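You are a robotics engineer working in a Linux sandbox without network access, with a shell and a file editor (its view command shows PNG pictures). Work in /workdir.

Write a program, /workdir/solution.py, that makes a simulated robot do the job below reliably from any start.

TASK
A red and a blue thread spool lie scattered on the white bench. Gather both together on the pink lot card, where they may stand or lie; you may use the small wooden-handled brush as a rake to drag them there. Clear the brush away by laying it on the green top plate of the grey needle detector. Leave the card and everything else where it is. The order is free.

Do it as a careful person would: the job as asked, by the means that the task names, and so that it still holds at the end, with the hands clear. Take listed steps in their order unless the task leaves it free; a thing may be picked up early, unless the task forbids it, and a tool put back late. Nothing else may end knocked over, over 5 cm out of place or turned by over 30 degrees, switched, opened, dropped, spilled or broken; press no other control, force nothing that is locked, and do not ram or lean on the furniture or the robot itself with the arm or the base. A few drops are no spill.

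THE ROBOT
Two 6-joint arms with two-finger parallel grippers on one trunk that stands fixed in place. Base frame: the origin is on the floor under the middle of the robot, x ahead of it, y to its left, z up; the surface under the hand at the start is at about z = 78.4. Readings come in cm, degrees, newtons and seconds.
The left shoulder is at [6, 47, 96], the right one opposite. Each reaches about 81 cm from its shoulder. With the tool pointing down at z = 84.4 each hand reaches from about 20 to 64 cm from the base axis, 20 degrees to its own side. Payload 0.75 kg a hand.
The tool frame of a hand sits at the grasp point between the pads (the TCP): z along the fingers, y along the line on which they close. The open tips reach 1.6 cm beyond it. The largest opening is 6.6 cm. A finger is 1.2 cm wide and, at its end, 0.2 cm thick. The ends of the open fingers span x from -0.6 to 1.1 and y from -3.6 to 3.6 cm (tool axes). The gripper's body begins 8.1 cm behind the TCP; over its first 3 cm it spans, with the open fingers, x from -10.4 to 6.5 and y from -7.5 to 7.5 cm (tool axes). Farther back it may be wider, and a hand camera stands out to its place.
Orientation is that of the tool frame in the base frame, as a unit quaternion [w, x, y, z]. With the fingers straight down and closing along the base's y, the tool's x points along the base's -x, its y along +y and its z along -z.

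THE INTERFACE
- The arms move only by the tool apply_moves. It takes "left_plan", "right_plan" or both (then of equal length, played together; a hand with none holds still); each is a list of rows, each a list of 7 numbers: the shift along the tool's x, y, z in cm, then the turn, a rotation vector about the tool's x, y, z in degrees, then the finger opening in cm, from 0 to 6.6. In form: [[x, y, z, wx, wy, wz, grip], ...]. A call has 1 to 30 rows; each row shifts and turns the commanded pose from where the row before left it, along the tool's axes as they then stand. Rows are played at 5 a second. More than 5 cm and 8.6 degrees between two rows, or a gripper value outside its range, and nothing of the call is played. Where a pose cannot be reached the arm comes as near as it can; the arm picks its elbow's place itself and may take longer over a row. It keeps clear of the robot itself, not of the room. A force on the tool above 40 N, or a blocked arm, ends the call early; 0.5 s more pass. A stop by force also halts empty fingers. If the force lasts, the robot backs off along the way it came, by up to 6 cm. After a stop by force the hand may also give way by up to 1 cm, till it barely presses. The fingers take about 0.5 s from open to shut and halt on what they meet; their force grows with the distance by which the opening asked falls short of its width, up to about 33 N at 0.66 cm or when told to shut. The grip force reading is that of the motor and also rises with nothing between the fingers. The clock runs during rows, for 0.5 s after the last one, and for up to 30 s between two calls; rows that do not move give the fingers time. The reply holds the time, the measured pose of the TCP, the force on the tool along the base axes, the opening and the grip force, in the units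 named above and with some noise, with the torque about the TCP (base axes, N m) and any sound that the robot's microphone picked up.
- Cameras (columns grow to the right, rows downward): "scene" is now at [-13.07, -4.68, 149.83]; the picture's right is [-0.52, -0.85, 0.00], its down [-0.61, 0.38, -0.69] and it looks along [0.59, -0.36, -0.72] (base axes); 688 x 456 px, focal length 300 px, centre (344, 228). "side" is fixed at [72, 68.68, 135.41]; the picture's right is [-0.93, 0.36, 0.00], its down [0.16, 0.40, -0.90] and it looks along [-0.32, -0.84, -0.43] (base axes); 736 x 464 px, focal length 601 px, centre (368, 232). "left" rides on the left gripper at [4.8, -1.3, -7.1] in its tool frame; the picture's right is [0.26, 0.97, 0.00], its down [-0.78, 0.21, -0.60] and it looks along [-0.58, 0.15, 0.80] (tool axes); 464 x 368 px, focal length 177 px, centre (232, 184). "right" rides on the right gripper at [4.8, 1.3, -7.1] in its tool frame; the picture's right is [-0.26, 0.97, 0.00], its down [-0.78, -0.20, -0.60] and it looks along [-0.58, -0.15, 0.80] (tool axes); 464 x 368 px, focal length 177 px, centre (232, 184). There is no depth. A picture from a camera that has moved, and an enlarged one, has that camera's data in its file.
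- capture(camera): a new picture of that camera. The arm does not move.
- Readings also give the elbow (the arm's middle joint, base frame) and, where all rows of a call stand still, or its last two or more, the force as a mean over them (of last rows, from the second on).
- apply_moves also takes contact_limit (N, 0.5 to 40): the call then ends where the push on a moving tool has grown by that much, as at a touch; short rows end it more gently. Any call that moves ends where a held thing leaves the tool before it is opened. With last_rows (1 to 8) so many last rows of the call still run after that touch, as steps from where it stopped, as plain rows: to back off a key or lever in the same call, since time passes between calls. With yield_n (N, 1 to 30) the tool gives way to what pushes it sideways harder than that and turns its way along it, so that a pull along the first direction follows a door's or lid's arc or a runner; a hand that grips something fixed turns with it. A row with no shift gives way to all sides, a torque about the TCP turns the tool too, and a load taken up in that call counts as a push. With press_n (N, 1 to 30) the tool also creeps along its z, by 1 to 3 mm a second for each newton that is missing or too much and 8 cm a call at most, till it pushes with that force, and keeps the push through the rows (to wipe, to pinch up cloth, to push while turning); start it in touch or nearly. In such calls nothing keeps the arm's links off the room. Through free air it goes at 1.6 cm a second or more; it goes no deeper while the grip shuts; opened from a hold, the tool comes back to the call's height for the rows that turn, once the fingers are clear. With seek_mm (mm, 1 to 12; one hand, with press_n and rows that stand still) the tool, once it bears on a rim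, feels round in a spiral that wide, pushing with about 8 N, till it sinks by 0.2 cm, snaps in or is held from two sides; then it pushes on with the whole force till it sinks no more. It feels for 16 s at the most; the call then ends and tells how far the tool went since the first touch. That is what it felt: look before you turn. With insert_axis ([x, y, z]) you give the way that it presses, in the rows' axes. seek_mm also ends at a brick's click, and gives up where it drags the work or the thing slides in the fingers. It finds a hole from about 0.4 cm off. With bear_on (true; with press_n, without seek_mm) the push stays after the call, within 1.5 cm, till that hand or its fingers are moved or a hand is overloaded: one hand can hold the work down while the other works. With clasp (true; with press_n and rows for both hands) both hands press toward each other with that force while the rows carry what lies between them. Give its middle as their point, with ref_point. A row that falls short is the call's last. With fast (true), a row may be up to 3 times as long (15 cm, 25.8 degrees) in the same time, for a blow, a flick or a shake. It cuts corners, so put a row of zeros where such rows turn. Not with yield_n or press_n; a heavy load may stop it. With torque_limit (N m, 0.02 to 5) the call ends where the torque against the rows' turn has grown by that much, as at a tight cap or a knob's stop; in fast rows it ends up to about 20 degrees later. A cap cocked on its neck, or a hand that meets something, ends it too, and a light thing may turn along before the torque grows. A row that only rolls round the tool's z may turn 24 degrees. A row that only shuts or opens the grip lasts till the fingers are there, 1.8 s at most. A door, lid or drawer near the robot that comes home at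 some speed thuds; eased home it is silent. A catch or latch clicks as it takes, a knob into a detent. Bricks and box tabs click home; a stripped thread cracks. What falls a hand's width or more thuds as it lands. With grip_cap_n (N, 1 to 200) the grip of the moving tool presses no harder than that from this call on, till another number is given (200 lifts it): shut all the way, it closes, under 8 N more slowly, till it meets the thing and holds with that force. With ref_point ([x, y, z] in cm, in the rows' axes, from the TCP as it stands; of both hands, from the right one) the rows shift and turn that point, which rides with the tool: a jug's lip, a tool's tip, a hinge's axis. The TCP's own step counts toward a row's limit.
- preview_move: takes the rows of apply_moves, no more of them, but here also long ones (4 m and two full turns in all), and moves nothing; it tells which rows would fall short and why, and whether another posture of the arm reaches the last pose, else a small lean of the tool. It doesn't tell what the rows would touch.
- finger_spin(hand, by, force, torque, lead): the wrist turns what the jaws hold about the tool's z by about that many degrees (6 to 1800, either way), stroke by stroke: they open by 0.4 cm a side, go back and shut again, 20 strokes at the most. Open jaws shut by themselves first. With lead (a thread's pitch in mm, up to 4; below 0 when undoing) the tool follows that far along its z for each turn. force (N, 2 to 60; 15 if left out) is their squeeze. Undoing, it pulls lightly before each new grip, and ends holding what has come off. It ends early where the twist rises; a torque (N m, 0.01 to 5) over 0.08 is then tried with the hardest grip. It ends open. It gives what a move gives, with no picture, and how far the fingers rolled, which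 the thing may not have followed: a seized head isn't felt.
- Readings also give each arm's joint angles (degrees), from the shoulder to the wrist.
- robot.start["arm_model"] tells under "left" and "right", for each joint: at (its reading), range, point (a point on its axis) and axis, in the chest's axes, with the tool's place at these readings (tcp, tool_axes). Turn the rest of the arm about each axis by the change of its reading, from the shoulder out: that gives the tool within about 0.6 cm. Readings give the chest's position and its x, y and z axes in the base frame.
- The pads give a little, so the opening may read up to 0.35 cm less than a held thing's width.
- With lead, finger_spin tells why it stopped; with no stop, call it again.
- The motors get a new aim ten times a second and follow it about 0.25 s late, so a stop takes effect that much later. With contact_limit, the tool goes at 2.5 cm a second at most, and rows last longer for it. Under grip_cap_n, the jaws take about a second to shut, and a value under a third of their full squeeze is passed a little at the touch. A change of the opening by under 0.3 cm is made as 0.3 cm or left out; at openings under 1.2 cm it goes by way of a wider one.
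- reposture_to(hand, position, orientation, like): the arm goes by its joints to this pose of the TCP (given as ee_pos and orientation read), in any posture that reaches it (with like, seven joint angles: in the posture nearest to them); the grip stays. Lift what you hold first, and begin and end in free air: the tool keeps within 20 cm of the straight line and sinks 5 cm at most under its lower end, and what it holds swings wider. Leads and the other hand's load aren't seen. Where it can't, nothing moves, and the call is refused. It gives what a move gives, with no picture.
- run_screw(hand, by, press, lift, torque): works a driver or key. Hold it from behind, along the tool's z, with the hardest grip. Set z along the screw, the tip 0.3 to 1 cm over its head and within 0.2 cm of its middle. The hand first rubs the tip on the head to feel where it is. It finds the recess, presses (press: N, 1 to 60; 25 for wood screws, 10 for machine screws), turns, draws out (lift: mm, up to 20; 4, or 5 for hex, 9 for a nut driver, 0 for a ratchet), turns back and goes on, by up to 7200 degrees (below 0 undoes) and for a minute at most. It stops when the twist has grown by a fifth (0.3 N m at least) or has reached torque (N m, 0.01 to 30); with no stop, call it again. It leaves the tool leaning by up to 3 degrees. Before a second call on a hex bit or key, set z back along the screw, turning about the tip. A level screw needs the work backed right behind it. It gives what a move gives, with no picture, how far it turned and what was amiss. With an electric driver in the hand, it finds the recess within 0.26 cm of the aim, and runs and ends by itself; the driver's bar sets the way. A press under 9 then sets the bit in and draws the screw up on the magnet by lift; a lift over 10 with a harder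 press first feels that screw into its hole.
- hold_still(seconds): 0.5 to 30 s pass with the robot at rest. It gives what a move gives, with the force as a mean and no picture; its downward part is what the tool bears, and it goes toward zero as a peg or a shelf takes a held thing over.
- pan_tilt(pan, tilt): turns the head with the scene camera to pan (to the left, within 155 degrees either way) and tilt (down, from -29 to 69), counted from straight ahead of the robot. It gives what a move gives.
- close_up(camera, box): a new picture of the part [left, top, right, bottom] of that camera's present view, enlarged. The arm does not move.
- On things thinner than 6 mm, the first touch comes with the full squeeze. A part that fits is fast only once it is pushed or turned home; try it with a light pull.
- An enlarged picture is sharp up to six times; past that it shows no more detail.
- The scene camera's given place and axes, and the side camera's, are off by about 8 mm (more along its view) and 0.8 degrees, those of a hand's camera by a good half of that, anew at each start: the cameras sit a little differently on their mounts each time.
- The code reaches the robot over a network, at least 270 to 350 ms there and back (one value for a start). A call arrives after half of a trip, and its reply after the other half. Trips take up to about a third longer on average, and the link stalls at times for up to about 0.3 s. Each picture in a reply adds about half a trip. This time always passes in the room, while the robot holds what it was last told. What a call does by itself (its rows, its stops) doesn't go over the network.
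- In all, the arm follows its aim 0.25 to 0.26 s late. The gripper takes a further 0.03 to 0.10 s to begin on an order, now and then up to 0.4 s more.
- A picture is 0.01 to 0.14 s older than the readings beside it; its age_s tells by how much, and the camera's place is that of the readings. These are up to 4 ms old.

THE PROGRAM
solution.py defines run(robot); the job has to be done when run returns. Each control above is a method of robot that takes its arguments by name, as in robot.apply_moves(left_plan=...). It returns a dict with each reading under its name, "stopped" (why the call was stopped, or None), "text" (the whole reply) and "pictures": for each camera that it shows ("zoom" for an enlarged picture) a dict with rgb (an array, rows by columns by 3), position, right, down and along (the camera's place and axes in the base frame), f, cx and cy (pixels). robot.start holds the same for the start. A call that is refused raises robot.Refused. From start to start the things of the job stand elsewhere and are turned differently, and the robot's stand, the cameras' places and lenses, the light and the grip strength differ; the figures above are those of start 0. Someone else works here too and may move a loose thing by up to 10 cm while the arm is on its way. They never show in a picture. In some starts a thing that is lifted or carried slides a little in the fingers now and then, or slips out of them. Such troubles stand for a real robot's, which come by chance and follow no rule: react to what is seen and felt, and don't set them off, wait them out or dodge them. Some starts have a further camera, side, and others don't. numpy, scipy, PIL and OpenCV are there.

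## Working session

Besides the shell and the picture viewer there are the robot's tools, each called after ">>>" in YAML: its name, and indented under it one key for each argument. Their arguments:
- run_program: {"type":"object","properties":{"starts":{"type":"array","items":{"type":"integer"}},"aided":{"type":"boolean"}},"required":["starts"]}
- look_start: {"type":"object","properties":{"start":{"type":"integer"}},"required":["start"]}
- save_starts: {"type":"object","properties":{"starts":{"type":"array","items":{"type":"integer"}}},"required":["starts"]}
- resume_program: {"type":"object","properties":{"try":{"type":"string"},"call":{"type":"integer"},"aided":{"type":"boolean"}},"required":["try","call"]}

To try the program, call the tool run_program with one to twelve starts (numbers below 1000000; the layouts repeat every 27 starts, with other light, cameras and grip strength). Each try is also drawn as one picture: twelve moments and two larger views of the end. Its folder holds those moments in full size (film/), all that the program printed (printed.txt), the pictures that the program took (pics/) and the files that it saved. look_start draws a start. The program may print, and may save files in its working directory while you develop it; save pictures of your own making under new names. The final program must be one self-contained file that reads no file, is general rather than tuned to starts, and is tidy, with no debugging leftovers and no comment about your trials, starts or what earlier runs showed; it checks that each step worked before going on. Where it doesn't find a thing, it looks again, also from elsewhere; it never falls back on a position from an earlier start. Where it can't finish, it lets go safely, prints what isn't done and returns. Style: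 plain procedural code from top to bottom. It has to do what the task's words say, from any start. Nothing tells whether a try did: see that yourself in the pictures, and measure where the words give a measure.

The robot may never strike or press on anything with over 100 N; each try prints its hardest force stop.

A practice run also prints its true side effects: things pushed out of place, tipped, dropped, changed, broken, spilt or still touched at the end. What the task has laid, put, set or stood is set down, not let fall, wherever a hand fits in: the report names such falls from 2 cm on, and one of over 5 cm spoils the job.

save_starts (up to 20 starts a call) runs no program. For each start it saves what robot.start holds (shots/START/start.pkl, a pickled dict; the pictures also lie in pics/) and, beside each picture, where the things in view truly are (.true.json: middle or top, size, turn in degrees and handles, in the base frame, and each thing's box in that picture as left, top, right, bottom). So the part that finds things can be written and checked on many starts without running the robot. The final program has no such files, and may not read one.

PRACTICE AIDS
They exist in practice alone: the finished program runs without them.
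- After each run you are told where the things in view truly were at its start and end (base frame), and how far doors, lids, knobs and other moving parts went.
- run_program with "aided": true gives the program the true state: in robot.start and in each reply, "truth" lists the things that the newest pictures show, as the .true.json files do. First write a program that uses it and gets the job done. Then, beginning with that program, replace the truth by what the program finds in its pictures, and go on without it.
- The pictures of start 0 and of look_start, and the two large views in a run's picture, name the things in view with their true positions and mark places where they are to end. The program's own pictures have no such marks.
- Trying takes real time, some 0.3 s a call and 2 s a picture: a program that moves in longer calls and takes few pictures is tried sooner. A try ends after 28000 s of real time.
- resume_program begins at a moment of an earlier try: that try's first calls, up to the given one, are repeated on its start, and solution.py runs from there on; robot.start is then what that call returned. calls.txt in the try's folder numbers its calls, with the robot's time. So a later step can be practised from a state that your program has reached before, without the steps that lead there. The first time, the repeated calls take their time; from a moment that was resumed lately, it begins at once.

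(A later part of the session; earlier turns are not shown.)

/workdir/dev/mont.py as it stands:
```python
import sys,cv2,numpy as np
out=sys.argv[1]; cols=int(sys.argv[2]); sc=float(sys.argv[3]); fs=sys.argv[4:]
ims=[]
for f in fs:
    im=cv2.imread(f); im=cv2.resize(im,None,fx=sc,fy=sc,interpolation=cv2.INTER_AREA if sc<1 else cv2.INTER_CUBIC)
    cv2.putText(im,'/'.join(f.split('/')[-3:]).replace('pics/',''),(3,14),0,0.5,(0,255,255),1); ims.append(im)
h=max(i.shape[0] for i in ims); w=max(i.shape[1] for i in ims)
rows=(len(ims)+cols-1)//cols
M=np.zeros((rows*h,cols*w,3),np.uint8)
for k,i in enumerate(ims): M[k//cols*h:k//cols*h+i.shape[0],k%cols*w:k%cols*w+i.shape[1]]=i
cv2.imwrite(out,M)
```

```bash
cd /workdir && sed -n 420,800p solution.py
```

```text
    kind = KIND[name]
    spread = on_level(picture, pixels_of(region, 3000), at[2])
    middle, (length, width), heading = cv2.minAreaRect(spread[:, :2].astype(np.float32))
    pixel = project(picture, np.array([*middle, at[2]]))
    heading, excess = heading + 90 * (width > length), max(length, width) - 2 * HALF[kind][0]
    slides = (0, excess / 2, -excess / 2) if kind == "brush" and abs(excess) > 1.5 else (0,)
    for rest, (_, height) in RESTS[kind].items():
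        turns = {"spool": (0,) if rest == "upright" else (0, 45, 90, 135), "brush": (0, 180)}.get(kind, (0, 90))
        for slide, turn in product(slides, turns):
            guess = {"kind": kind, "rest": rest, "heading": heading + turn}
            offset = thing_axes(guess) @ BRUSH_WOOD * (kind == "brush")
            place = on_level(picture, pixel, at[2] - RESTS[kind]["upright"][1] + height + offset[2])
            yield dict(guess, at=place - offset + slide * direction(heading))


def score_of(thing):
    return thing["score"] if thing else 0.0


def recognise(picture, name, at, blob, expected=None):
    """The thing's pose if this patch of colour is the thing, else None. An expected pose is tried first."""
    region, edge = silhouette(picture, name, at, blob)
    if len(edge) < 30:
        return None
    nudges = [np.zeros(3), *lattice((-1.2, 1.2), (-1.2, 1.2), (-0.7, 0.7))] if expected else []
    starts = [(dict(expected, at=expected["at"] + nudge), 0.85) for nudge in nudges]
    needed, good = (0.6, 0.78) if expected else (0.82, 0.97) if name == "brush" else (0.55, 0.85)
    best = None
    for guess, enough in starts + [(guess, good) for guess in guesses(picture, name, at, region)]:
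        if score_of(best) < enough:
            best = max(best, fit_pose(picture, name, region, edge, guess), key=score_of)
    return best if score_of(best) > needed else None


def match_print(picture, at):
    """The card's pose near a place from its lines of print alone, as glare can hide its pink; else None."""
    masks, ticks = picture["masks"], np.arange(-13, 13.01, 0.125)
    plane = lattice(ticks, ticks, [0]).reshape(len(ticks), -1, 3)
    pixels = project(picture, at + plane)
    covered = morph(sample(masks["wood"] | masks["red"] | masks["blue"], pixels, 1) > 0.5, cv2.MORPH_CLOSE, 9)
    shown = 1.0 - morph(covered, cv2.MORPH_DILATE, 3)

    def stripes(image):
        return cv2.GaussianBlur(image, (0, 0), 2.2) - cv2.GaussianBlur(image, (0, 0), 7)

    ink = shown * stripes(shown * (0.9 - sample(picture["value"], pixels)).clip(0))
    best = {"at": at, "score": 0.0}
    for heading in np.arange(-180.0, 180.0, 3.0):
        x, y, _ = np.moveaxis(plane[40:-40, 40:-40] @ turned(heading * UP), -1, 0)
        face = 1.0 * ((np.abs(x) < HALF["card"][0]) & (np.abs(y) < HALF["card"][1]))
        model = face * stripes(sum(0.17 * ((x > left) & (x < right) & (y > bottom) & (y < top))
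                                   for left, right, bottom, top in CARD_PRINT))
        wanted = np.maximum(cv2.filter2D(shown, -1, model**2), 0.5 * np.sum(model**2))
        score = 2 * cv2.filter2D(ink, -1, model) / (wanted + cv2.filter2D(ink**2, -1, face))
        score *= np.abs(plane).max(-1) < 5
        if score.max() > best["score"]:
            best = {"kind": "card", "rest": "upright", "at": at + plane.reshape(-1, 3)[score.argmax()],
                    "heading": heading, "score": score.max()}
    return best if best["score"] > (0.5 if np.linalg.norm(best["at"] - at) < 1 else 0.68) else None


def find_near(world, picture, name, at, slack, expected):
    """The thing's pose from the likeliest patch of its colour near a place, or None."""
    if expected:
        picture["masks"]["wood"] &= box_mask(picture, expected, slack / 2)
    near = [patch for patch in blobs(world, picture, name, COLOUR[name], at[2])
            if np.linalg.norm(patch[0] - at) < np.linalg.norm(HALF[KIND[name]]) + slack]
    if name == "brush" and not expected:  # A boot that the picture cuts off can have the brush's size.
        near = [(place, blob) for place, blob in near if blob[1:-1, 1:-1].sum() == blob.sum()]
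    if expected and expected["rest"] == "on its back":
        near.insert(0, (at, picture["masks"]["wood"]))  # The bristles cut its wood into several patches.
    if expected and name == "card" and len(near) > 1:
        near.insert(0, (at, np.any([blob for _, blob in near], 0)))  # The spools may cut its pink apart.
    return next(filter(None, (recognise(picture, name, *patch, expected) for patch in near[:3])), None)


def look_closely(robot, world, camera, name, at, slack, expected=None):
    """Find the thing in a close-up, within about slack of a place. If unsure, allow for glare on it."""
    picture = take_picture(robot, world, camera, at, np.linalg.norm(HALF[KIND[name]]) + slack)
    thing = find_near(world, picture, name, at, slack, expected)
    if name == "card" and not expected and score_of(thing) < 0.9:
        thing = match_print(picture, at) or thing
    if (name == "brush" or name == "card" and expected) and score_of(thing) < 0.85:
        picture["masks"]["wood"] |= picture["masks"]["sheen"]
        picture["masks"]["pink"] |= picture["masks"]["lilac"]
        thing = max(thing, find_near(world, picture, name, at, slack, expected), key=score_of)
    keep(picture, camera, name, at, slack, expected, thing)  #DBG
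    return thing


def search(robot, world, camera, names, spot=None):
    """Look for these things in a camera's view, or round a spot; note each that a close-up confirms."""
    picture, whole_view = take_picture(robot, world, camera, spot, 13.0), spot is None
    for name in names:
        places = [at for at, _ in blobs(world, picture, name, COLOUR[name])[:3]]
        if whole_view and name in world["last_seen"]:
            places.insert(0 if name == "brush" else len(places), world["last_seen"][name])
        if whole_view and name == "card":
            places += [at for at, _ in blobs(world, picture, name, "print")[:4]]
        best_score = 0.0
        for at in places:
            thing = look_closely(robot, world, camera, name, at, 3.0) if best_score < SURE[KIND[name]] else None
            if thing and thing["score"] > best_score:
                best_score, base = thing["score"], at[2] - RESTS[thing["kind"]]["upright"][1]
                place = on_level(picture, project(picture, thing["at"]), base + rest_height(thing))
                world["things"][name] = dict(thing, at=place, seen_z=thing["at"][2])
                world["last_seen"][name] = np.array([*place[:2], at[2]])
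    return picture


def missing(world):
    """What is still to be found. The card and the spools are looked for together, as their places are compared."""
    groups = (["brush"], ["card", "red spool", "blue spool"])
    return [name for group in groups if not all(name in world["things"] for name in group) for name in group]


def find_bench(robot, world):
    """Find the detector plate, take the bench's height from it and face the space before it."""
    for pan in (None, 0, 40, -40):
        if pan is not None:
            robot.pan_tilt(pan=pan, tilt=42)
        search(robot, world, "scene", ["plate"])
        if "plate" in world["things"]:
            plate = world["things"]["plate"]
            world["bench_z"] += 0.4 * np.clip(plate["seen_z"] - plate["at"][2], -3, 3)
            robot.pan_tilt(pan=float(np.degrees(np.arctan2(plate["at"][1] + 15, 65))), tilt=48)
            return True
    return False


def survey(robot, world):
    """Find all things anew. For what is not seen, look closer, then from elsewhere."""
    world["things"] = {"plate": world["things"]["plate"]}
    overview = search(robot, world, "scene", ["plate"] + missing(world))
    map_bench(world, overview)
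    spots = lattice((30, 50, 70), np.arange(-72, 90, 26), [world["bench_z"]])
    spots = spots[map_value(world["inland"], spots) > 0]
    spots = spots[np.argsort(np.linalg.norm(spots - world["things"]["plate"]["at"] + (35, 0, 0), axis=1))][:10]
    for spot in spots:
        if missing(world):
            search(robot, world, "scene", [name for name in missing(world) if name not in world["things"]], spot)
    if missing(world) and "side" in robot.start["pictures"]:
        search(robot, world, "side", missing(world))
    for hand in HANDS:
        if missing(world) and park(robot, world, hand, PARKS[1]):
            for camera in ("scene", hand):
                search(robot, world, camera, missing(world))
            park(robot, world, hand)
            search(robot, world, hand, missing(world))
    map_bench(world, overview)
    for name, thing in world["things"].items():  #DBG
        dbg("  seen", name, thing["rest"], thing["at"].round(1), round(thing["heading"]), "score %.2f z %.1f" % (thing["score"], thing["seen_z"]))  #DBG


# ---------------------------------------------------------------- the map

def map_cells(z):
    cells = lattice(np.arange(MAP_SHAPE[0]) + MAP_CORNER[0], np.arange(MAP_SHAPE[1]) + MAP_CORNER[1], [z])
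    return cells.reshape(*MAP_SHAPE[:2], 3)


def map_value(grid, points, z=0.0):
    index = np.moveaxis(points - (*MAP_CORNER, z), -1, 0)[:grid.ndim]
    return ndimage.map_coordinates(grid, index, order=1, mode="nearest")


def map_bench(world, picture):
    """Note the bench's extent and how high the other things on it may stand.

    A thing over a cell can be no higher than the point at which bare bench shows behind it.
    Only the boots are taken to be tall."""
    masks, shape, plate = picture["masks"], picture["value"].shape, world["things"]["plate"]
    cells = map_cells(world["bench_z"])
    bare = masks["pale"] | masks["pink"] | morph(morph(masks["yellow"], cv2.MORPH_OPEN, 3), cv2.MORPH_DILATE, 5)
    labels = ndimage.label(morph(sample(bare & (picture["value"] > 0.7), project(picture, cells)) > 0.5,
                                 cv2.MORPH_OPEN, 3))[0]
    bench = hull_mask(labels.shape, pixels_of(labels == np.bincount(labels[labels > 0], minlength=1).argmax()))
    world["inland"] = ndimage.distance_transform_edt(bench)

    casing = lattice(*[(-h, h) for h in DETECTOR_HALF], (0, -DETECTOR_HEIGHT))
    known = hull_mask(shape, project(picture, plate["at"] + casing @ thing_axes(plate).T))
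    for thing in world["things"].values():
        known |= box_mask(picture, thing, 0.3)
    clutter = morph(~(bare | masks["floor"] | morph(known, cv2.MORPH_DILATE, 3)), cv2.MORPH_OPEN, 3)
    clutter = ndimage.binary_fill_holes(morph(clutter, cv2.MORPH_CLOSE, 5)) & morph(clutter, cv2.MORPH_CLOSE, 11)
    columns = cells[:, :, None] + np.arange(18)[:, None] * UP
    heights = np.cumprod(sample(clutter, project(picture, columns)) > 0.5, 2).sum(2) * (world["inland"] > 1.5)
    leather = morph(sample(masks["wood"] & clutter, project(picture, cells)) > 0.5, cv2.MORPH_OPEN, 5)
    labels = ndimage.label(morph(heights > 0, cv2.MORPH_OPEN, 5))[0]
    boots = np.isin(labels, np.unique(labels[leather & (labels > 0)])) & morph(leather, cv2.MORPH_DILATE, 11)
    heights = np.where(morph(boots, cv2.MORPH_DILATE, 3), heights, np.minimum(heights, 6)).astype(float)
    key = plate["at"] + np.sign(thing_axes(plate)[:, 1] @ plate["at"]) * thing_axes(plate) @ POWER_KEY
    near_key = np.linalg.norm((cells - key)[..., :2], axis=-1) < 1.8
    heights[(inset(cells, plate, DETECTOR_HALF) > 0) | near_key] = DETECTOR_HEIGHT - 0.2
    heights[cells[..., 0] < DECK_FRONT] = DECK_TOP - world["bench_z"]
    world["heights"] = heights


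def map_clearance(world, moved):
    """Note the distance from each point over the bench to the nearest thing but the moved one."""
    heights = world["heights"].copy()
    for name in JOBS:
        if name != moved and name in world["things"]:
            points = placed_points(world["things"][name])
            footprint = hull_mask(heights.shape, (points[:, :2] - MAP_CORNER)[:, ::-1])
            heights[footprint] = np.maximum(heights[footprint], points[:, 2].max() - world["bench_z"])
    world["clearance"] = ndimage.distance_transform_edt(np.arange(MAP_SHAPE[2]) >= heights[..., None])


def clearance(world, positions, axes, points):
    """For each pose, the least distance from points that ride with it to anything on the bench."""
    moved = positions[..., None, :] + points @ np.swapaxes(axes, -1, -2)
    return map_value(world["clearance"], moved, world["bench_z"]).min(-1)


def hand_points(hand, gap):
    """Points on the fingers, the gripper's body, its cameras and the wrist, in tool axes."""
    inner = gap / 2
    half = np.vstack([lattice((-0.5, 0.5), [inner + 0.2], [1.6]), lattice((-0.8, 1.1), [inner + 0.9], [-0.5]),
                      lattice((-1.1, 1.8), [inner + 1.9], [-3]), lattice((-1.4, 2.4), (inner, inner + 3), [-5.5]),
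                      lattice((-2, 3.2), (0, 3.7, 7.5), (-8.1, -11)), lattice((-6, -10.4), [2.2], (-8.1, -12)),
                      lattice((-3, 3), [3], (-15, -19, -23)), [(-8, 2.2, -15)]])
    return np.vstack([half, half * (1, -1, 1), lattice([6.2], -SIDE[hand] * np.array([0.5, 2.3]), (-7, -8.3))])


# ---------------------------------------------------------------- planning

def holds(thing, tight):
    """Where a thing can be held: leans, the tool's yaw, the aim from its middle, its width there and a cost.

    The brush is best held by its head, where it balances; held by the handle, it may swing down."""
    leans = range(0, 51, 10)
    if thing["kind"] == "brush":
        wood = turned(RESTS["brush"][thing["rest"]][0]) @ BRUSH_WOOD
        head, handle = (2.8, 1.8) if abs(wood[1]) > 0.1 else (3.2, 2.8)
        level = 0.8 if thing["rest"] == "upright" else 0.6
        if tight:
            spots = (((2.2, 0, level), head, 0.0), ((6.0, 0, level), head, 2.5), ((-2.4, *wood[1:]), handle, 4.0))
            return [((0, 20, 35), turn, *spot) for turn in (0, 180) for spot in spots]
        return [((0, 20, 35, 40, 45, 50), 180, (2.6, 0, level), head, 0.0),
                ((0, 10, 20, 30), 0, (2.2, 0, level), head, 0.3), ((35, 40, 45, 50), 0, (-2.8, *wood[1:]), handle, 8.0)]
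    if thing["rest"] == "upright":
        return [(leans, 0, (0, 0, 0.6), 2.5, 0.0)]
    return [(leans, turn, (0, 0, 0), 2.1, 0.0) for turn in (0, 180)] + [
        (leans, turn, (0, 0, 0), 4.3, 1.0) for turn in (90, -90) if not tight]


def grips(thing, tight=False):
    """The ways to hold a thing, each with the tool's place and axes while the thing has heading 0.

    For tight places the fingers open less, and the hand may also roll to one side."""
    rolls = (0, -12, 12, -23, 23) if tight and not is_round(thing) else (0,)
    for leans, turn, aim, width, cost in holds(thing, tight):
        openings = (width + 1.7, width + 3.0) if tight else (OPEN,)
        for hand, lean, roll, opening in product(HANDS, leans, rolls, openings):
            axes = turned((roll, 0, 0)) @ tool_axes(turn, lean)
            spare = rest_height(thing) + aim[2] - 0.5 - np.abs(axes[2, :2]) @ (0.5, opening / 2)
            short = np.clip(1.6 + spare / axes[2, 2], 0.0, 1.6)
            awkward = tight * (1 + (roll / 20)**2 + 1.5 * (width + 3.0 - opening))
            if short < 1.5:
                yield {"hand": hand, "style": (hand, lean, roll, turn, aim[0]), "width": width, "opening": opening,
                       "offset": aim - short * axes[:, 2], "axes": axes, "turn": turn,
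                       "way_out": -turned((0, min(lean - 18, 0), 0))[:, 2], "release": min(width + 2.6, OPEN),
                       "cost": cost + abs(lean - 18) / 50 + 0.25 * max(lean - 45, 0) + awkward}


def grip_pose(grip, at, heading):
    """The TCP's pose while it holds a thing that has this middle and heading."""
    turn = turned(np.multiply.outer(heading, UP))
    return at + turn @ grip["offset"], turn @ grip["axes"]


def beyond(value, easy, limit):
    """A cost that rises from 0 at easy to 4 at the limit, and is infinite past it."""
    share = np.maximum((value - easy) / (limit - easy), 0)
    return np.where(share > 1, np.inf, 4 * share**2)


def posture_cost(world, hand, position, axes):
    angles, wrist = joint_angles(hand, position + world["shift"][hand], axes)
    twist = np.maximum(np.abs(angles[..., 4]), np.abs(angles[..., 6]))
    return (beyond(np.linalg.norm(wrist, axis=-1), 57.0, 60.2) + beyond(np.hypot(wrist[..., 0], wrist[..., 1]), 22, 12)
            + beyond(twist, 145, 168) + twist / 300 + beyond(angles[..., 5], 98, 116)
            + beyond(angles[..., 5], 15, 4))


def pose_costs(world, grip, places, headings, gap):
    """The cost of holding a thing at rest at each of these places and headings."""
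    position, axes = grip_pose(grip, places, headings)
    cost = posture_cost(world, grip["hand"], position, axes)
    ok = np.isfinite(cost)
    position, axes, points = position[ok], axes[ok], hand_points(grip["hand"], gap)
    worst, room = cost[ok], clearance(world, position, axes, points)
    for away in (position + 10 * axes @ grip["way_out"], position + CARRY_HEIGHT * UP + sag(grip["hand"], position)):
        worst = np.maximum(worst, posture_cost(world, grip["hand"], away, axes))
        room = np.minimum(room, clearance(world, away, axes, points))
    cost[ok] = worst + 2 * beyond(room, 3.0, 0.3)
    return cost


def margins(thing, sheet, places, headings):
    """How far the whole thing would lie inside the card or plate."""
    points = places[:, None] + body_points(thing) @ np.swapaxes(turned(np.outer(headings, UP)), -1, -2)
    return inset(points, sheet).min(1)


def in_place(world, name):
    """Whether the thing is seen on its goal. The brush's handle, which bears on nothing, may reach a bit farther."""
    thing, sheet = world["things"].get(name), world["things"].get(GOAL[name])
    if not thing or not sheet:
        return False
    needed = np.where(body_points(thing)[:, 0] > 0, -1.0, -2.0) if name == "brush" else 0.3
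    return bool(np.all(inset(placed_points(thing), sheet) > needed))


def with_headings(places):
    return np.repeat(places, len(HEADINGS), 0), np.tile(HEADINGS, len(places))


def goal_poses(world, name):
    """Places and headings on the thing's goal, each with a cost."""
    thing, sheet = world["things"][name], world["things"][GOAL[name]]
    if name == "brush":
        local = lattice(np.arange(-14, 15, 2), np.arange(-4, 4.1, 0.5), [rest_height(thing)])
    else:
        local = lattice(np.arange(-4.2, 4.3, 0.6), (-1.2, -0.6, 0, 0.6, 1.2), [rest_height(thing)])
    places, headings = with_headings(sheet["at"] + local @ thing_axes(sheet).T)
    margin = margins(thing, sheet, places, headings)
    if name == "brush":
        cost = 2 * beyond(margin, 4.0, 0.0) + np.repeat((local[:, 0] / 14)**2, len(HEADINGS))
    else:
        cost = beyond(margin, 2.4, 0.8) + np.repeat(0.5 * (np.abs(local[:, 0]) - 2.4)**2, len(HEADINGS))
    points = body_points(thing)
    room = clearance(world, places, turned(np.outer(headings, UP)), points[points[:, 2] > 0])
    cost = cost + beyond(room, 2.0, 0.4)
    return places[cost < 10], headings[cost < 10], cost[cost < 10]


def stopover_poses(world, name):
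    """Free places on the bench where the thing can be set down to be taken with another grip."""
    thing = world["things"][name]
    places = lattice(np.arange(26, 56, 4), np.arange(-60, 61, 4), [world["bench_z"] + rest_height(thing)])
    size = HALF[thing["kind"]].max()
    free = ((map_value(world["inland"], places) > size + 4)
            & (map_value(world["clearance"], places, places[0, 2]) > size + 3))
    if "card" in world["things"]:
        free &= inset(places, world["things"]["card"]) < -size - 1
    places, headings = with_headings(places[free])
    return places, headings, np.linalg.norm(places - thing["at"], axis=1) / 40


def failures(world, name):
    """The styles of grip that have failed on the thing where it is now."""
    at = world["things"][name]["at"]
    return [style for place, style in world["failed"][name] if np.linalg.norm(place - at) < 2]


def ways_to_take(world, name, tight=False):
    """Each grip, turned as suits it best against the thing's heading, with the cost of taking the thing by it."""
    thing = world["things"][name]
    skews = HEADINGS - thing["heading"] if is_round(thing) else np.array([0.0, -8.0, 8.0])
    places = np.tile(thing["at"], (len(skews), 1))
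    for grip in grips(thing, tight):
        take = pose_costs(world, grip, places, thing["heading"] + skews, grip["opening"])
        take += (0 if is_round(thing) else np.abs(skews) / 8) + 1.5 * failures(world, name).count(grip["style"])
        yield {"grip": dict(grip, skew=skews[take.argmin()]), "take": take.min(), "put": 0.0}


def put_costs(world, grip, poses):
    """The cost of setting a thing down with this grip in each of these poses (places, headings, costs)."""
    places, headings, costs = poses
    return costs + pose_costs(world, grip, places, headings, grip["release"]) if len(costs) else np.array([np.inf])


def total_cost(plan):
    return plan["take"] + plan["grip"]["cost"] + plan["put"]


def plan_move(world, name):
    """The cheapest way to bring the thing to its goal, or to a stopover from which that is easy."""
    map_clearance(world, name)
```

```bash
cd /workdir && sed -n 800,1163p solution.py
```

```text
    map_clearance(world, name)
    goals = goal_poses(world, name)
    plans = [dict(way, onto=GOAL[name], poses=goals, put=put_costs(world, way["grip"], goals).min())
             for way in ways_to_take(world, name)]
    places, headings, costs = stopover_poses(world, name)
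    least = min(total_cost(dict(plan, take=0)) for plan in plans)
    if min(map(total_cost, plans)) > least + STOPOVER_COST and len(places):
        onward = np.min([total_cost(dict(plan, take=pose_costs(world, plan["grip"], places, headings, OPEN)))
                         for plan in plans], 0)
        if is_round(world["things"][name]):
            onward = np.repeat(onward.reshape(-1, len(HEADINGS)).min(1), len(HEADINGS))
        stops = places, headings, costs + onward + STOPOVER_COST
        for way in sorted([*ways_to_take(world, name), *ways_to_take(world, name, True)], key=total_cost)[:40]:
            plans.append(dict(way, onto="bench", poses=stops, put=put_costs(world, way["grip"], stops).min()))
    plan = min(plans, key=total_cost)
    return plan if np.isfinite(total_cost(plan)) else None


def carrying_path(world, thing, grip, start, end, swerve, nod):
    """Places and axes from one pose to another that keep the held thing low but clear of all else, and a cost.

    Midway the hand turns aside by swerve and down by nod, which may keep the wrist from going straight."""
    hand = grip["hand"]
    share = np.linspace(0, 1, 4 + int(np.linalg.norm(end[0] - start[0]) / 2.5))
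    line, midway = start[0] + np.outer(share, end[0] - start[0]), np.sin(np.pi * share)
    outward = heading_of(line - SHOULDER[hand]) - grip["turn"]
    twists = wrapped(heading_of(np.array([start[1], end[1]]) @ grip["axes"][0]) - outward[[0, -1]])
    axes = grip_pose(grip, line, outward + np.interp(share, (0, 1), twists) + swerve * midway)[1]
    axes = axes @ turned(np.outer(midway, (0, nod, 0)))
    held = (body_points(thing) - grip["offset"]) @ grip["axes"]
    points = np.vstack([hand_points(hand, grip["width"]), held])
    lowest = (axes[:, 2] @ points.T).min(1, keepdims=True)
    levels = min(start[0][2], end[0][2]) + np.maximum(lowest[0] - lowest, 0) + np.arange(22.0)
    trials = line[:, None] * (1, 1, 0) + levels[..., None] * UP
    room = clearance(world, trials - world["shift"][hand], axes[:, None], points)
    heights = levels[:, 0] + (room >= np.minimum(room.max(1, keepdims=True), 2.8)).argmax(1)
    heights[[0, -1]] = start[0][2], end[0][2]
    apart = np.linalg.norm((line[:, None] - line)[..., :2], axis=-1)
    line[1:-1, 2] = (heights - 1.2 * apart).max(1)[1:-1]
    line += sag(hand, line)
    postures = np.minimum(posture_cost(world, hand, line - world["shift"][hand], axes), 20)
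    rolling = np.abs(np.diff(joint_angles(hand, line, axes)[0][:, 4]))
    return line, axes, postures.sum() + np.maximum(rolling - 30, 0).sum() / 15 + abs(swerve) / 10 + nod / 5


# ---------------------------------------------------------------- moving

def sag(hand, position):
    """By how much the tool may hang below its command while it rises."""
    return SAG_PER_CM * np.linalg.norm((position - SHOULDER[hand])[..., :2], axis=-1, keepdims=True) * UP


def steps_between(start, end, step):
    """Evenly spaced poses after one pose up to another, each within one row of the last."""
    turn = Rotation.from_matrix(start[1].T @ end[1]).as_rotvec(degrees=True)
    count = 1 + int(max(np.linalg.norm(end[0] - start[0]) / step, np.linalg.norm(turn) / 7))
    return [(start[0] + share * (end[0] - start[0]), start[1] @ turned(share * turn))
            for share in np.arange(1, count + 1) / count]


def play_rows(robot, world, hand, track):
    """Play one row for each pose. False if the arm was stopped or cannot take the last pose."""
    for first in range(0, len(track), 12):
        poses, rows = [world["aim"][hand]] + track[first:first + 12], []
        for (aim, aim_axes), (position, axes) in zip(poses, poses[1:]):
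            turn = Rotation.from_matrix(aim_axes.T @ axes).as_rotvec(degrees=True)
            rows.append([float(v) for v in (*(aim_axes.T @ (position - aim)), *turn, world["grip"][hand])])
        try:
            world["reading"] = robot.apply_moves(**{hand + "_plan": rows})
        except robot.Refused as refusal:
            print(f"The {hand} arm could not move: {refusal}")
            return False
        stopped, fell_short = world["reading"]["stopped"], "out of reach" in world["reading"]["text"]
        if stopped: dbg("    stop:", world["reading"]["stopped"], world["reading"][hand + "_wrist_force"], hand_pose(world, hand)[0], np.round(world["reading"][hand + "_joint angles"]))  #DBG
        if fell_short: dbg("    stop: short", [l for l in world["reading"]["text"].split("\n") if "out of reach" in l], np.round(world["reading"][hand + "_joint angles"]))  #DBG
        world["aim"][hand] = hand_pose(world, hand) if stopped or fell_short else poses[-1]
        if stopped or fell_short and not swing(robot, world, hand, *poses[-1]):
            return False
    return True


def play(robot, world, hand, poses, step=2.5):
    """Command the tool along these poses: by rows, but by the joints where the wrist is nearly straight."""
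    last, track = world["aim"][hand], []
    for pose in poses:
        for next_pose in steps_between(last, pose, step):
            before, after = joint_angles(hand, *last)[0], joint_angles(hand, *next_pose)[0]
            last = next_pose
            if np.abs(after - before).max() < np.clip(after[5], 1.0, 14.0):
                track.append(next_pose)
            elif play_rows(robot, world, hand, track) and swing(robot, world, hand, *next_pose):
                dbg("    swung", after.round())  #DBG
                track = []
            else:
                return False
    return play_rows(robot, world, hand, track)


def steer(robot, world, hand, position, axes=None, step=2.0):
    """Move the command by as much as the tool is read to be off this pose."""
    (aim, aim_axes), (now, now_axes) = world["aim"][hand], hand_pose(world, hand)
    target = aim + position - now, aim_axes if axes is None else axes @ now_axes.T @ aim_axes
    return play(robot, world, hand, [target, target], step)


def set_fingers(robot, world, hand, *gaps):
    """Open or shut the fingers through these openings; give the opening that they reach."""
    world["grip"][hand] = gaps[-1]
    rows = [[0, 0, 0, 0, 0, 0, float(gap)] for gap in gaps + gaps[-1:] * 3]
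    world["reading"] = robot.apply_moves(**{hand + "_plan": rows})
    return world["reading"][hand + "_finger_gap"]


def swing(robot, world, hand, position, axes):
    """Go to a pose through free air, by the joints. False if the arm did not get there."""
    x, y, z, w = Rotation.from_matrix(axes).as_quat().tolist()
    try:
        world["reading"] = robot.reposture_to(hand=hand, position=position.tolist(), orientation=[w, x, y, z],
                                              like=joint_angles(hand, position, axes)[0].tolist())
    except robot.Refused as refusal:
        print(f"The {hand} arm could not move: {refusal}")
        return False
    world["aim"][hand] = hand_pose(world, hand) if world["reading"]["stopped"] else (position, axes)
    return not world["reading"]["stopped"]


def raised(world, hand, position, axes):
    """The pose that results when the shoulder lifts the whole arm above everything on the bench."""
    hinge = direction(-SIDE[hand] * joint_angles(hand, position, axes)[0][0] - 90.0)
    for angle in range(0, 42, 2):
        lift = turned(angle * hinge)
        lifted = SHOULDER[hand] + lift @ (position - SHOULDER[hand])
        if lifted[2] > world["bench_z"] + 24:
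            break
    return lifted, lift @ axes


def park(robot, world, hand, place=PARKS[0]):
    """Lift the arm and take it out of the head camera's view."""
    if hand_pose(world, hand)[0][2] < world["bench_z"] + 20:
        swing(robot, world, hand, *raised(world, hand, *hand_pose(world, hand)))
    pose = np.multiply(place, (1, SIDE[hand], 1)), tool_axes(0.0, 0.0)
    return swing(robot, world, hand, *pose) or play(robot, world, hand, [pose])


def calibrate(robot, world, hand):
    """Once for each hand, find from its fingertips where its camera really sits."""
    if hand not in world["mount_error"]:
        picture = take_picture(robot, world, hand)
        error = find_mount_error(picture, *hand_pose(world, hand), world["reading"][hand + "_finger_gap"])
        dbg("    mount", error)  #DBG
        if error is not None:
            world["mount_error"][hand] = error


def slipped(robot, world, hand):
    return set_fingers(robot, world, hand, 0.0) < 0.5


def back_off(robot, world, hand, reason):
    print(reason)
    steer(robot, world, hand, hand_pose(world, hand)[0] + 7 * UP)


def let_go(robot, world, hand, gap=OPEN):
    """Open the fingers gently, lift them a little and draw them back along themselves."""
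    now = world["reading"][hand + "_finger_gap"]
    set_fingers(robot, world, hand, min(now + 0.3, OPEN), min(now + 0.8, OPEN), max(gap, min(now + 1.5, OPEN)))
    aim, axes = world["aim"][hand]
    lifted = aim + sag(hand, aim)
    play(robot, world, hand, [(lifted, axes), (lifted - 9 * axes[:, 2], axes)], 1.5)


def follow(robot, world, hand, name, last, slack):
    """The thing as the hand camera sees it now, or None if it does not lie about as it was last seen."""
    calibrate(robot, world, hand)
    seen = look_closely(robot, world, hand, name, last["at"], slack, last)
    dbg("    look", seen and (seen["rest"], seen["at"].round(2), round(seen["heading"]), round(seen["score"], 2)), "tcp", hand_pose(world, hand)[0])  #DBG
    if not seen or seen["rest"] != last["rest"]:
        return None
    moved, turn = seen["at"] - last["at"], wrapped(seen["heading"] - last["heading"])
    if seen["kind"] == "spool":
        turn = 0.0 if is_round(seen) else wrapped(2 * turn) / 2
    if max(np.linalg.norm(moved[:2]), abs(moved[2])) > 3.5 + len(failures(world, name)) or abs(turn) > 15:
        return None
    return dict(seen, heading=last["heading"] + turn)


def pick_up(robot, world, name, plan):
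    """Close in on the thing by the hand camera and grip it. Gives its middle and heading, or None."""
    grip, thing, hand = plan["grip"], world["things"][name], plan["grip"]["hand"]
    seen = dict(thing, at=thing["at"] + world["shift"][hand])
    position, axes = grip_pose(grip, seen["at"], seen["heading"] + grip["skew"])
    hover = position + 10 * axes @ grip["way_out"]
    if not (swing(robot, world, hand, *raised(world, hand, hover, axes))
            and swing(robot, world, hand, hover + 3 * UP, axes)):
        return None
    world["grip"][hand] = OPEN
    steer(robot, world, hand, hover, axes)
    set_fingers(robot, world, hand, OPEN)
    for look, stand_off in enumerate((7.0, 4.5, 2.5) if name == "brush" else (6.5, 4.0, 2.0, 1.0)):
        seen = follow(robot, world, hand, name, seen, 1.5 if look else 4.0)
        if not seen:
            back_off(robot, world, hand, f"The {name} is not where it was seen.")
            return None
        world["shift"][hand] = np.clip(seen["at"] - thing["at"], -3, 3)
        if put_costs(world, grip, plan["poses"]).min() > plan["put"] + 2.5 + look:
            back_off(robot, world, hand, f"The {name} needs another grip.")
            return None
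        position, axes = grip_pose(grip, seen["at"], seen["heading"] + grip["skew"])
        if stand_off < 3 and grip["opening"] < world["grip"][hand]:
            set_fingers(robot, world, hand, grip["opening"])
        if not steer(robot, world, hand, position + stand_off * axes @ grip["way_out"], axes, 0.7):
            back_off(robot, world, hand, f"The way to the {name} is not clear.")
            return None
    for _ in range(4):
        now = hand_pose(world, hand)[0]
        if np.linalg.norm(now - position) > 0.25 and now[2] - world["aim"][hand][0][2] < 0.8:
            steer(robot, world, hand, position, step=0.3)
    dbg("    off", ((hand_pose(world, hand)[0] - position) @ axes).round(2), "press %.1f" % (hand_pose(world, hand)[0][2] - world["aim"][hand][0][2]), world["reading"][hand + "_wrist_force"])  #DBG
    gap = set_fingers(robot, world, hand, grip["width"] + 1.6, grip["width"] + 0.8, grip["width"], 0.0)
    dbg("    gap", world["reading"][hand + "_finger_gap"], "shift", world["shift"][hand].round(2), np.round(world["reading"][hand + "_joint angles"]))  #DBG
    if not -1.1 < gap - grip["width"] < 0.7:
        print(f"The fingers missed the {name}.")
        let_go(robot, world, hand)
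        return None
    return seen["at"] + hand_pose(world, hand)[0] - position, seen["heading"] + grip["skew"]


def lower(robot, world, hand, position, axes):
    """Bring what is held down toward this pose, until the hand stops sinking because the thing bears.

    Joint friction also holds the hand still, but only while the command is yet above it."""
    for _ in range(50):
        if world["reading"][hand + "_finger_gap"] < 0.5:
            return
        (aim, aim_axes), (before, before_axes) = world["aim"][hand], hand_pose(world, hand)
        height, step = before[2] - position[2], np.clip(sag(hand, position)[2] / 8, 0.25, 0.4)
        if height > 1.8:
            drop = np.clip(aim[2] - position[2] - 2.0, 0.4, 1.0 + max(aim[2] - before[2], 0.0))
            target = aim + (position - before) * (1, 1, 0) - drop * UP, axes @ before_axes.T @ aim_axes
        else:
            target = aim - step * UP, aim_axes
        play(robot, world, hand, [target], 0.7)
        target, now = world["aim"][hand], hand_pose(world, hand)[0]
        pressing = now[2] - target[0][2]
        dbg("     low %.1f" % (target[0][2] - position[2]), (now - position).round(2), world["reading"][hand + "_wrist_force"][2], world["reading"][hand + "_finger_gap"])  #DBG
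        resisted = before[2] - now[2] < step / 3 or world["reading"][hand + "_wrist_force"][2] > 12
        if resisted and pressing > (-0.6 if height < 0.6 else 0.4) or pressing > 1.3 or height < -3.0:
            break
    play(robot, world, hand, [(target[0] + (step + max(pressing, 0.0)) * UP, target[1])])


def carry(robot, world, thing, grip, at, heading):
    """Carry the held thing to just above a place and heading. False if it did not get there."""
    hand = grip["hand"]
    end = grip_pose(grip, at + CARRY_HEIGHT * UP, heading)
    for _ in range(2):
        position, axes = hand_pose(world, hand)
        start = position + CARRY_HEIGHT * UP, axes
        paths = [carrying_path(world, thing, grip, start, end, *detour) for detour in DETOURS]
        dbg("    detour", DETOURS[np.argmin([p[2] for p in paths])], "%.1f -> %.1f" % (paths[0][2], min(p[2] for p in paths)))  #DBG
        path = list(zip(*min(paths, key=lambda entry: entry[2])[:2]))
        dbg("    path z", np.round([(p - sag(hand, p))[2] - position[2] for p, _ in path]))  #DBG
        if play(robot, world, hand, path) or slipped(robot, world, hand):
            break
    dbg("    carried", (hand_pose(world, hand)[0] - end[0]).round(1), world["reading"][hand + "_finger_gap"], np.round(world["reading"][hand + "_joint angles"]))  #DBG
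    return np.linalg.norm((hand_pose(world, hand)[0] - end[0])[:2]) < 2.5


def place_on_card(robot, world, hand, place, shift):
    """Where a planned place on the card is by the hand camera. The card's shift is noted for the next spool."""
    card = world["things"]["card"]
    expected = dict(card, at=card["at"] + shift)
    seen = look_closely(robot, world, hand, "card", expected["at"], 3.0, expected)
    dbg("    sheet", seen and ((seen["at"] - expected["at"]).round(1), round(wrapped(seen["heading"] - card["heading"])), round(seen["score"], 2)))  #DBG
    if score_of(seen) > 0.72 and np.linalg.norm(seen["at"] - expected["at"]) < 3.5:
        turn = wrapped(2 * (seen["heading"] - card["heading"])) / 2
        if abs(turn) < 15:
            world["goal_shift"][hand, "card"] = seen["at"] - card["at"]
            return seen["at"] + turned(turn * UP) @ (place - card["at"])
    return place + shift


def berth(world, name, place):
    """A step away from the things next to this place, to keep clear of them until the hand camera has looked."""
    step = np.zeros(3)
    for other in JOBS:
        if other != name and other in world["things"]:
            apart = place - world["things"][other]["at"]
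            step += direction(heading_of(apart)) * np.clip(6.5 - np.linalg.norm(apart), 0.0, 1.5)
    return step


def put_down(robot, world, name, plan, taken):
    """Set the held thing down at the best planned place, or else where it was taken. True if as planned."""
    grip, thing, hand = plan["grip"], world["things"][name], plan["grip"]["hand"]
    best = put_costs(world, grip, plan["poses"]).argmin()
    place, heading = plan["poses"][0][best], plan["poses"][1][best]
    dbg("    to", place.round(1), heading, "put %.1f" % put_costs(world, grip, plan["poses"]).min())  #DBG
    if plan["onto"] == "plate":
        world["shift"][hand][2] /= 2  # The arm's own share of the error in height changes with its reach.
    shift = (world["shift"][hand] + world["goal_shift"].get((hand, plan["onto"]), world["shift"][hand])) / 2
    at = place + shift
    arrived = carry(robot, world, thing, grip, at + berth(world, name, place), heading)
    if not slipped(robot, world, hand):
        if not arrived:
            print(f"The way with the {name} is blocked.")
            world["failed"][name] += 3 * [(thing["at"], grip["style"])]  # This grip would lead the same way again.
            at, heading = taken
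            carry(robot, world, thing, grip, at, heading)
        elif plan["onto"] == "card":
            at = place_on_card(robot, world, hand, place, shift)
        lower(robot, world, hand, *grip_pose(grip, at, heading))
    if slipped(robot, world, hand):
        back_off(robot, world, hand, f"The {name} slipped from the fingers.")
        world["fallen"].add(name)
        return False
    let_go(robot, world, hand, grip["release"])
    world["last_seen"][name] = at - shift
    world["fallen"].discard(name)
    return arrived


# ---------------------------------------------------------------- the job

def run(robot):
    world = {"reading": robot.start, "bench_z": ROUGH_BENCH_Z, "things": {}, "last_seen": {}, "fallen": set(),
             "failed": {name: [] for name in JOBS}, "mount": {}, "mount_error": {}, "goal_shift": {},
             "grip": {hand: OPEN for hand in HANDS}, "shift": {hand: np.zeros(3) for hand in HANDS}}
    world["aim"] = {hand: hand_pose(world, hand) for hand in HANDS}
    for hand in HANDS:
        calibrate(robot, world, hand)
        park(robot, world, hand)
        calibrate(robot, world, hand)
    if not find_bench(robot, world):
        print("Not done: the needle detector was not found, and nothing was moved.")
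        return

    survey(robot, world)
    for _ in range(MAX_ROUNDS):
        waiting = [name for name in JOBS if name in world["things"] and GOAL[name] in world["things"]
                   and (name in world["fallen"] or not in_place(world, name))]
        waiting.sort(key=lambda name: len(failures(world, name)) // 3)
        plans = ((name, plan_move(world, name)) for name in waiting)
        name, plan = next(((name, plan) for name, plan in plans if plan), (None, None))
        if not plan:
            break
        grip = plan["grip"]
        print(f"Moving the {name} onto the {plan['onto']} with the {grip['hand']} hand.")
        dbg("   ", "style", *grip["style"][1:], "o%.1f" % grip["opening"], "skew %d" % grip["skew"], "cost %.1f+%.1f" % (plan["take"], plan["put"]), "t", world["reading"]["time"])  #DBG
        taken = pick_up(robot, world, name, plan)
        if taken and put_down(robot, world, name, plan, taken):
            world["failed"][name].clear()
        else:
            world["failed"][name].append((world["things"][name]["at"], grip["style"]))
        park(robot, world, grip["hand"])
        survey(robot, world)

    undone = [name for name in JOBS if not in_place(world, name)]
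    for name in undone:
        print(f"Not done: the {name} is not seen on the {GOAL[name]}.")
    if not undone:
        print("Done: both spools are on the card and the brush lies on the plate.")
```

View /workdir/runs/027_start207/film.png

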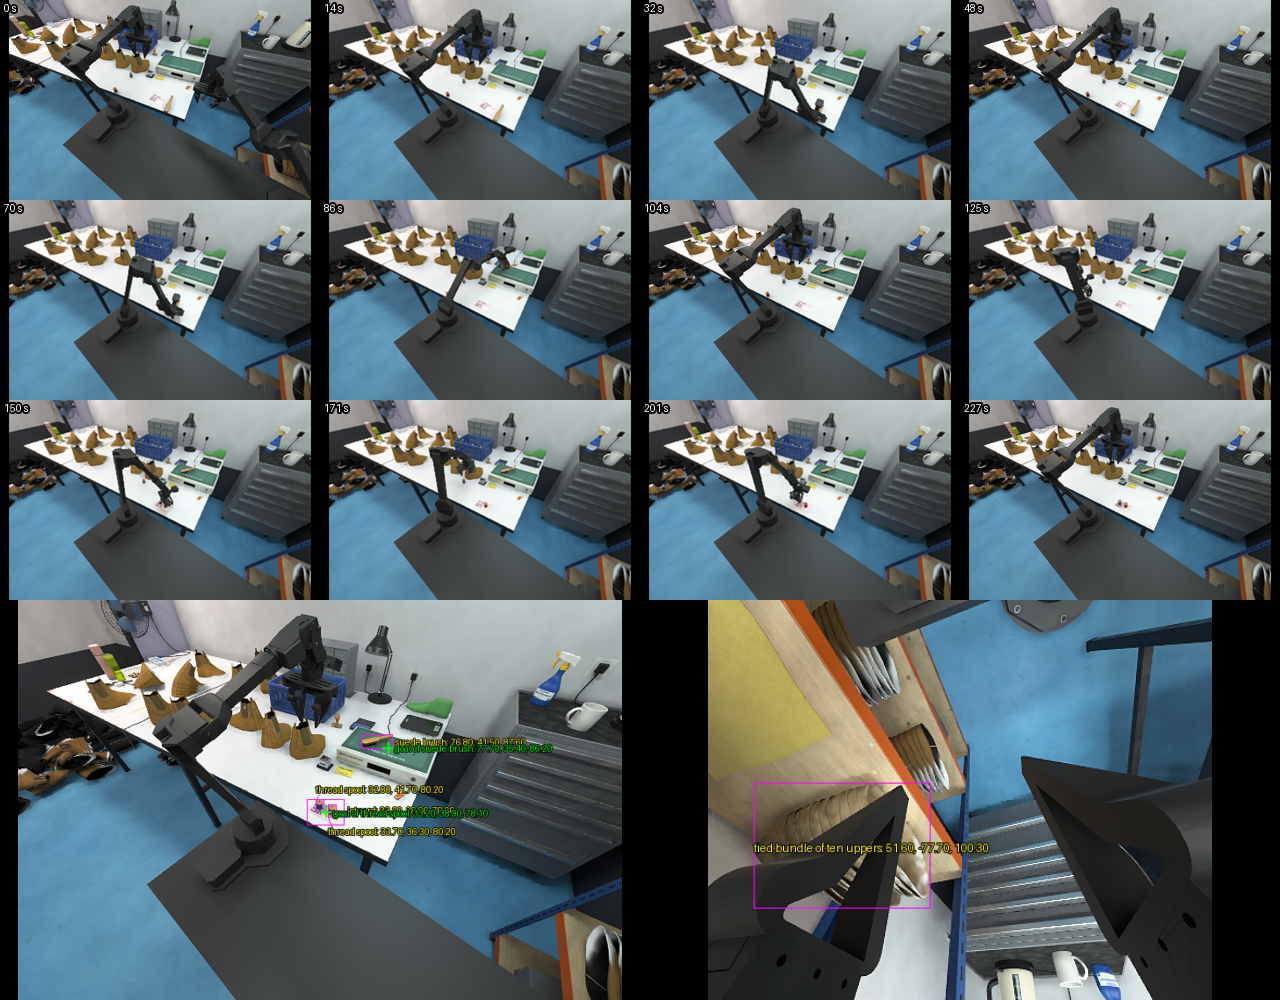

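```bash
cd /workdir && head -50 runs/027_start207/calls.txt | cut -c1-170; ls runs/027_start207/pics | grep png | head -70 | tr '\n' ' '
```

```text
1 0.2 s capture
2 1.8 s reposture_to
3 2.1 s capture
4 4.8 s reposture_to
5 5.1 s capture
6 5.7 s close_up
7 7.4 s pan_tilt
8 7.7 s capture
9 8.2 s close_up
10 8.9 s close_up
11 9.6 s close_up
12 11.4 s close_up
13 12.0 s close_up
14 12.7 s close_up
15 13.6 s close_up
16 16.8 s reposture_to
17 18.4 s reposture_to
18 19.8 s apply_moves
19 21.4 s apply_moves
20 21.7 s close_up
21 24.3 s apply_moves
22 24.6 s close_up
23 26.7 s apply_moves
24 27.0 s close_up
25 28.9 s apply_moves
26 31.8 s apply_moves
27 34.3 s apply_moves
28 37.0 s apply_moves
29 38.6 s apply_moves
30 40.2 s apply_moves
31 41.9 s apply_moves
32 43.7 s apply_moves
33 45.1 s reposture_to
34 47.7 s reposture_to
35 48.0 s capture
36 48.6 s close_up
37 49.1 s close_up
38 49.9 s close_up
39 50.5 s close_up
40 51.0 s close_up
41 51.9 s close_up
42 55.0 s reposture_to
43 56.5 s reposture_to
44 58.0 s apply_moves
45 59.6 s apply_moves
46 59.9 s close_up
47 62.2 s apply_moves
48 62.6 s close_up
49 64.8 s apply_moves
50 65.1 s close_up
000_left.png 000_right.png 000_scene.png 000_side.png 001_left.png 003_right.png 005_scene.png 006_zoom.png 008_scene.png 009_zoom.png 010_zoom.png 011_zoom.png 012_zoom.png 013_zoom.png 014_zoom.png 015_zoom.png 022_zoom.png 024_zoom.png 027_zoom.png 041_scene.png 042_zoom.png 043_zoom.png 044_zoom.png 045_zoom.png 046_zoom.png 047_zoom.png 053_zoom.png 056_zoom.png 058_zoom.png 088_scene.png 089_zoom.png 090_zoom.png 091_zoom.png 092_zoom.png 093_zoom.png 094_zoom.png 100_zoom.png 103_zoom.png 105_zoom.png 107_zoom.png 117_zoom.png 138_scene.png 139_zoom.png 140_zoom.png 141_zoom.png 142_zoom.png 143_zoom.png 144_zoom.png 150_zoom.png 152_zoom.png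 154_zoom.png 156_zoom.png 166_zoom.png 186_scene.png 187_zoom.png 188_zoom.png 189_zoom.png 190_zoom.png 191_zoom.png 192_zoom.png 
```

```bash
cd /workdir && P=runs/027_start207/pics; python dev/mont.py /tmp/m.png 3 0.9 $P/010_zoom.png $P/011_zoom.png $P/022_zoom.png $P/024_zoom.png $P/027_zoom.png $P/043_zoom.png $P/044_zoom.png $P/053_zoom.png $P/058_zoom.png
```

```text
(no output)
```

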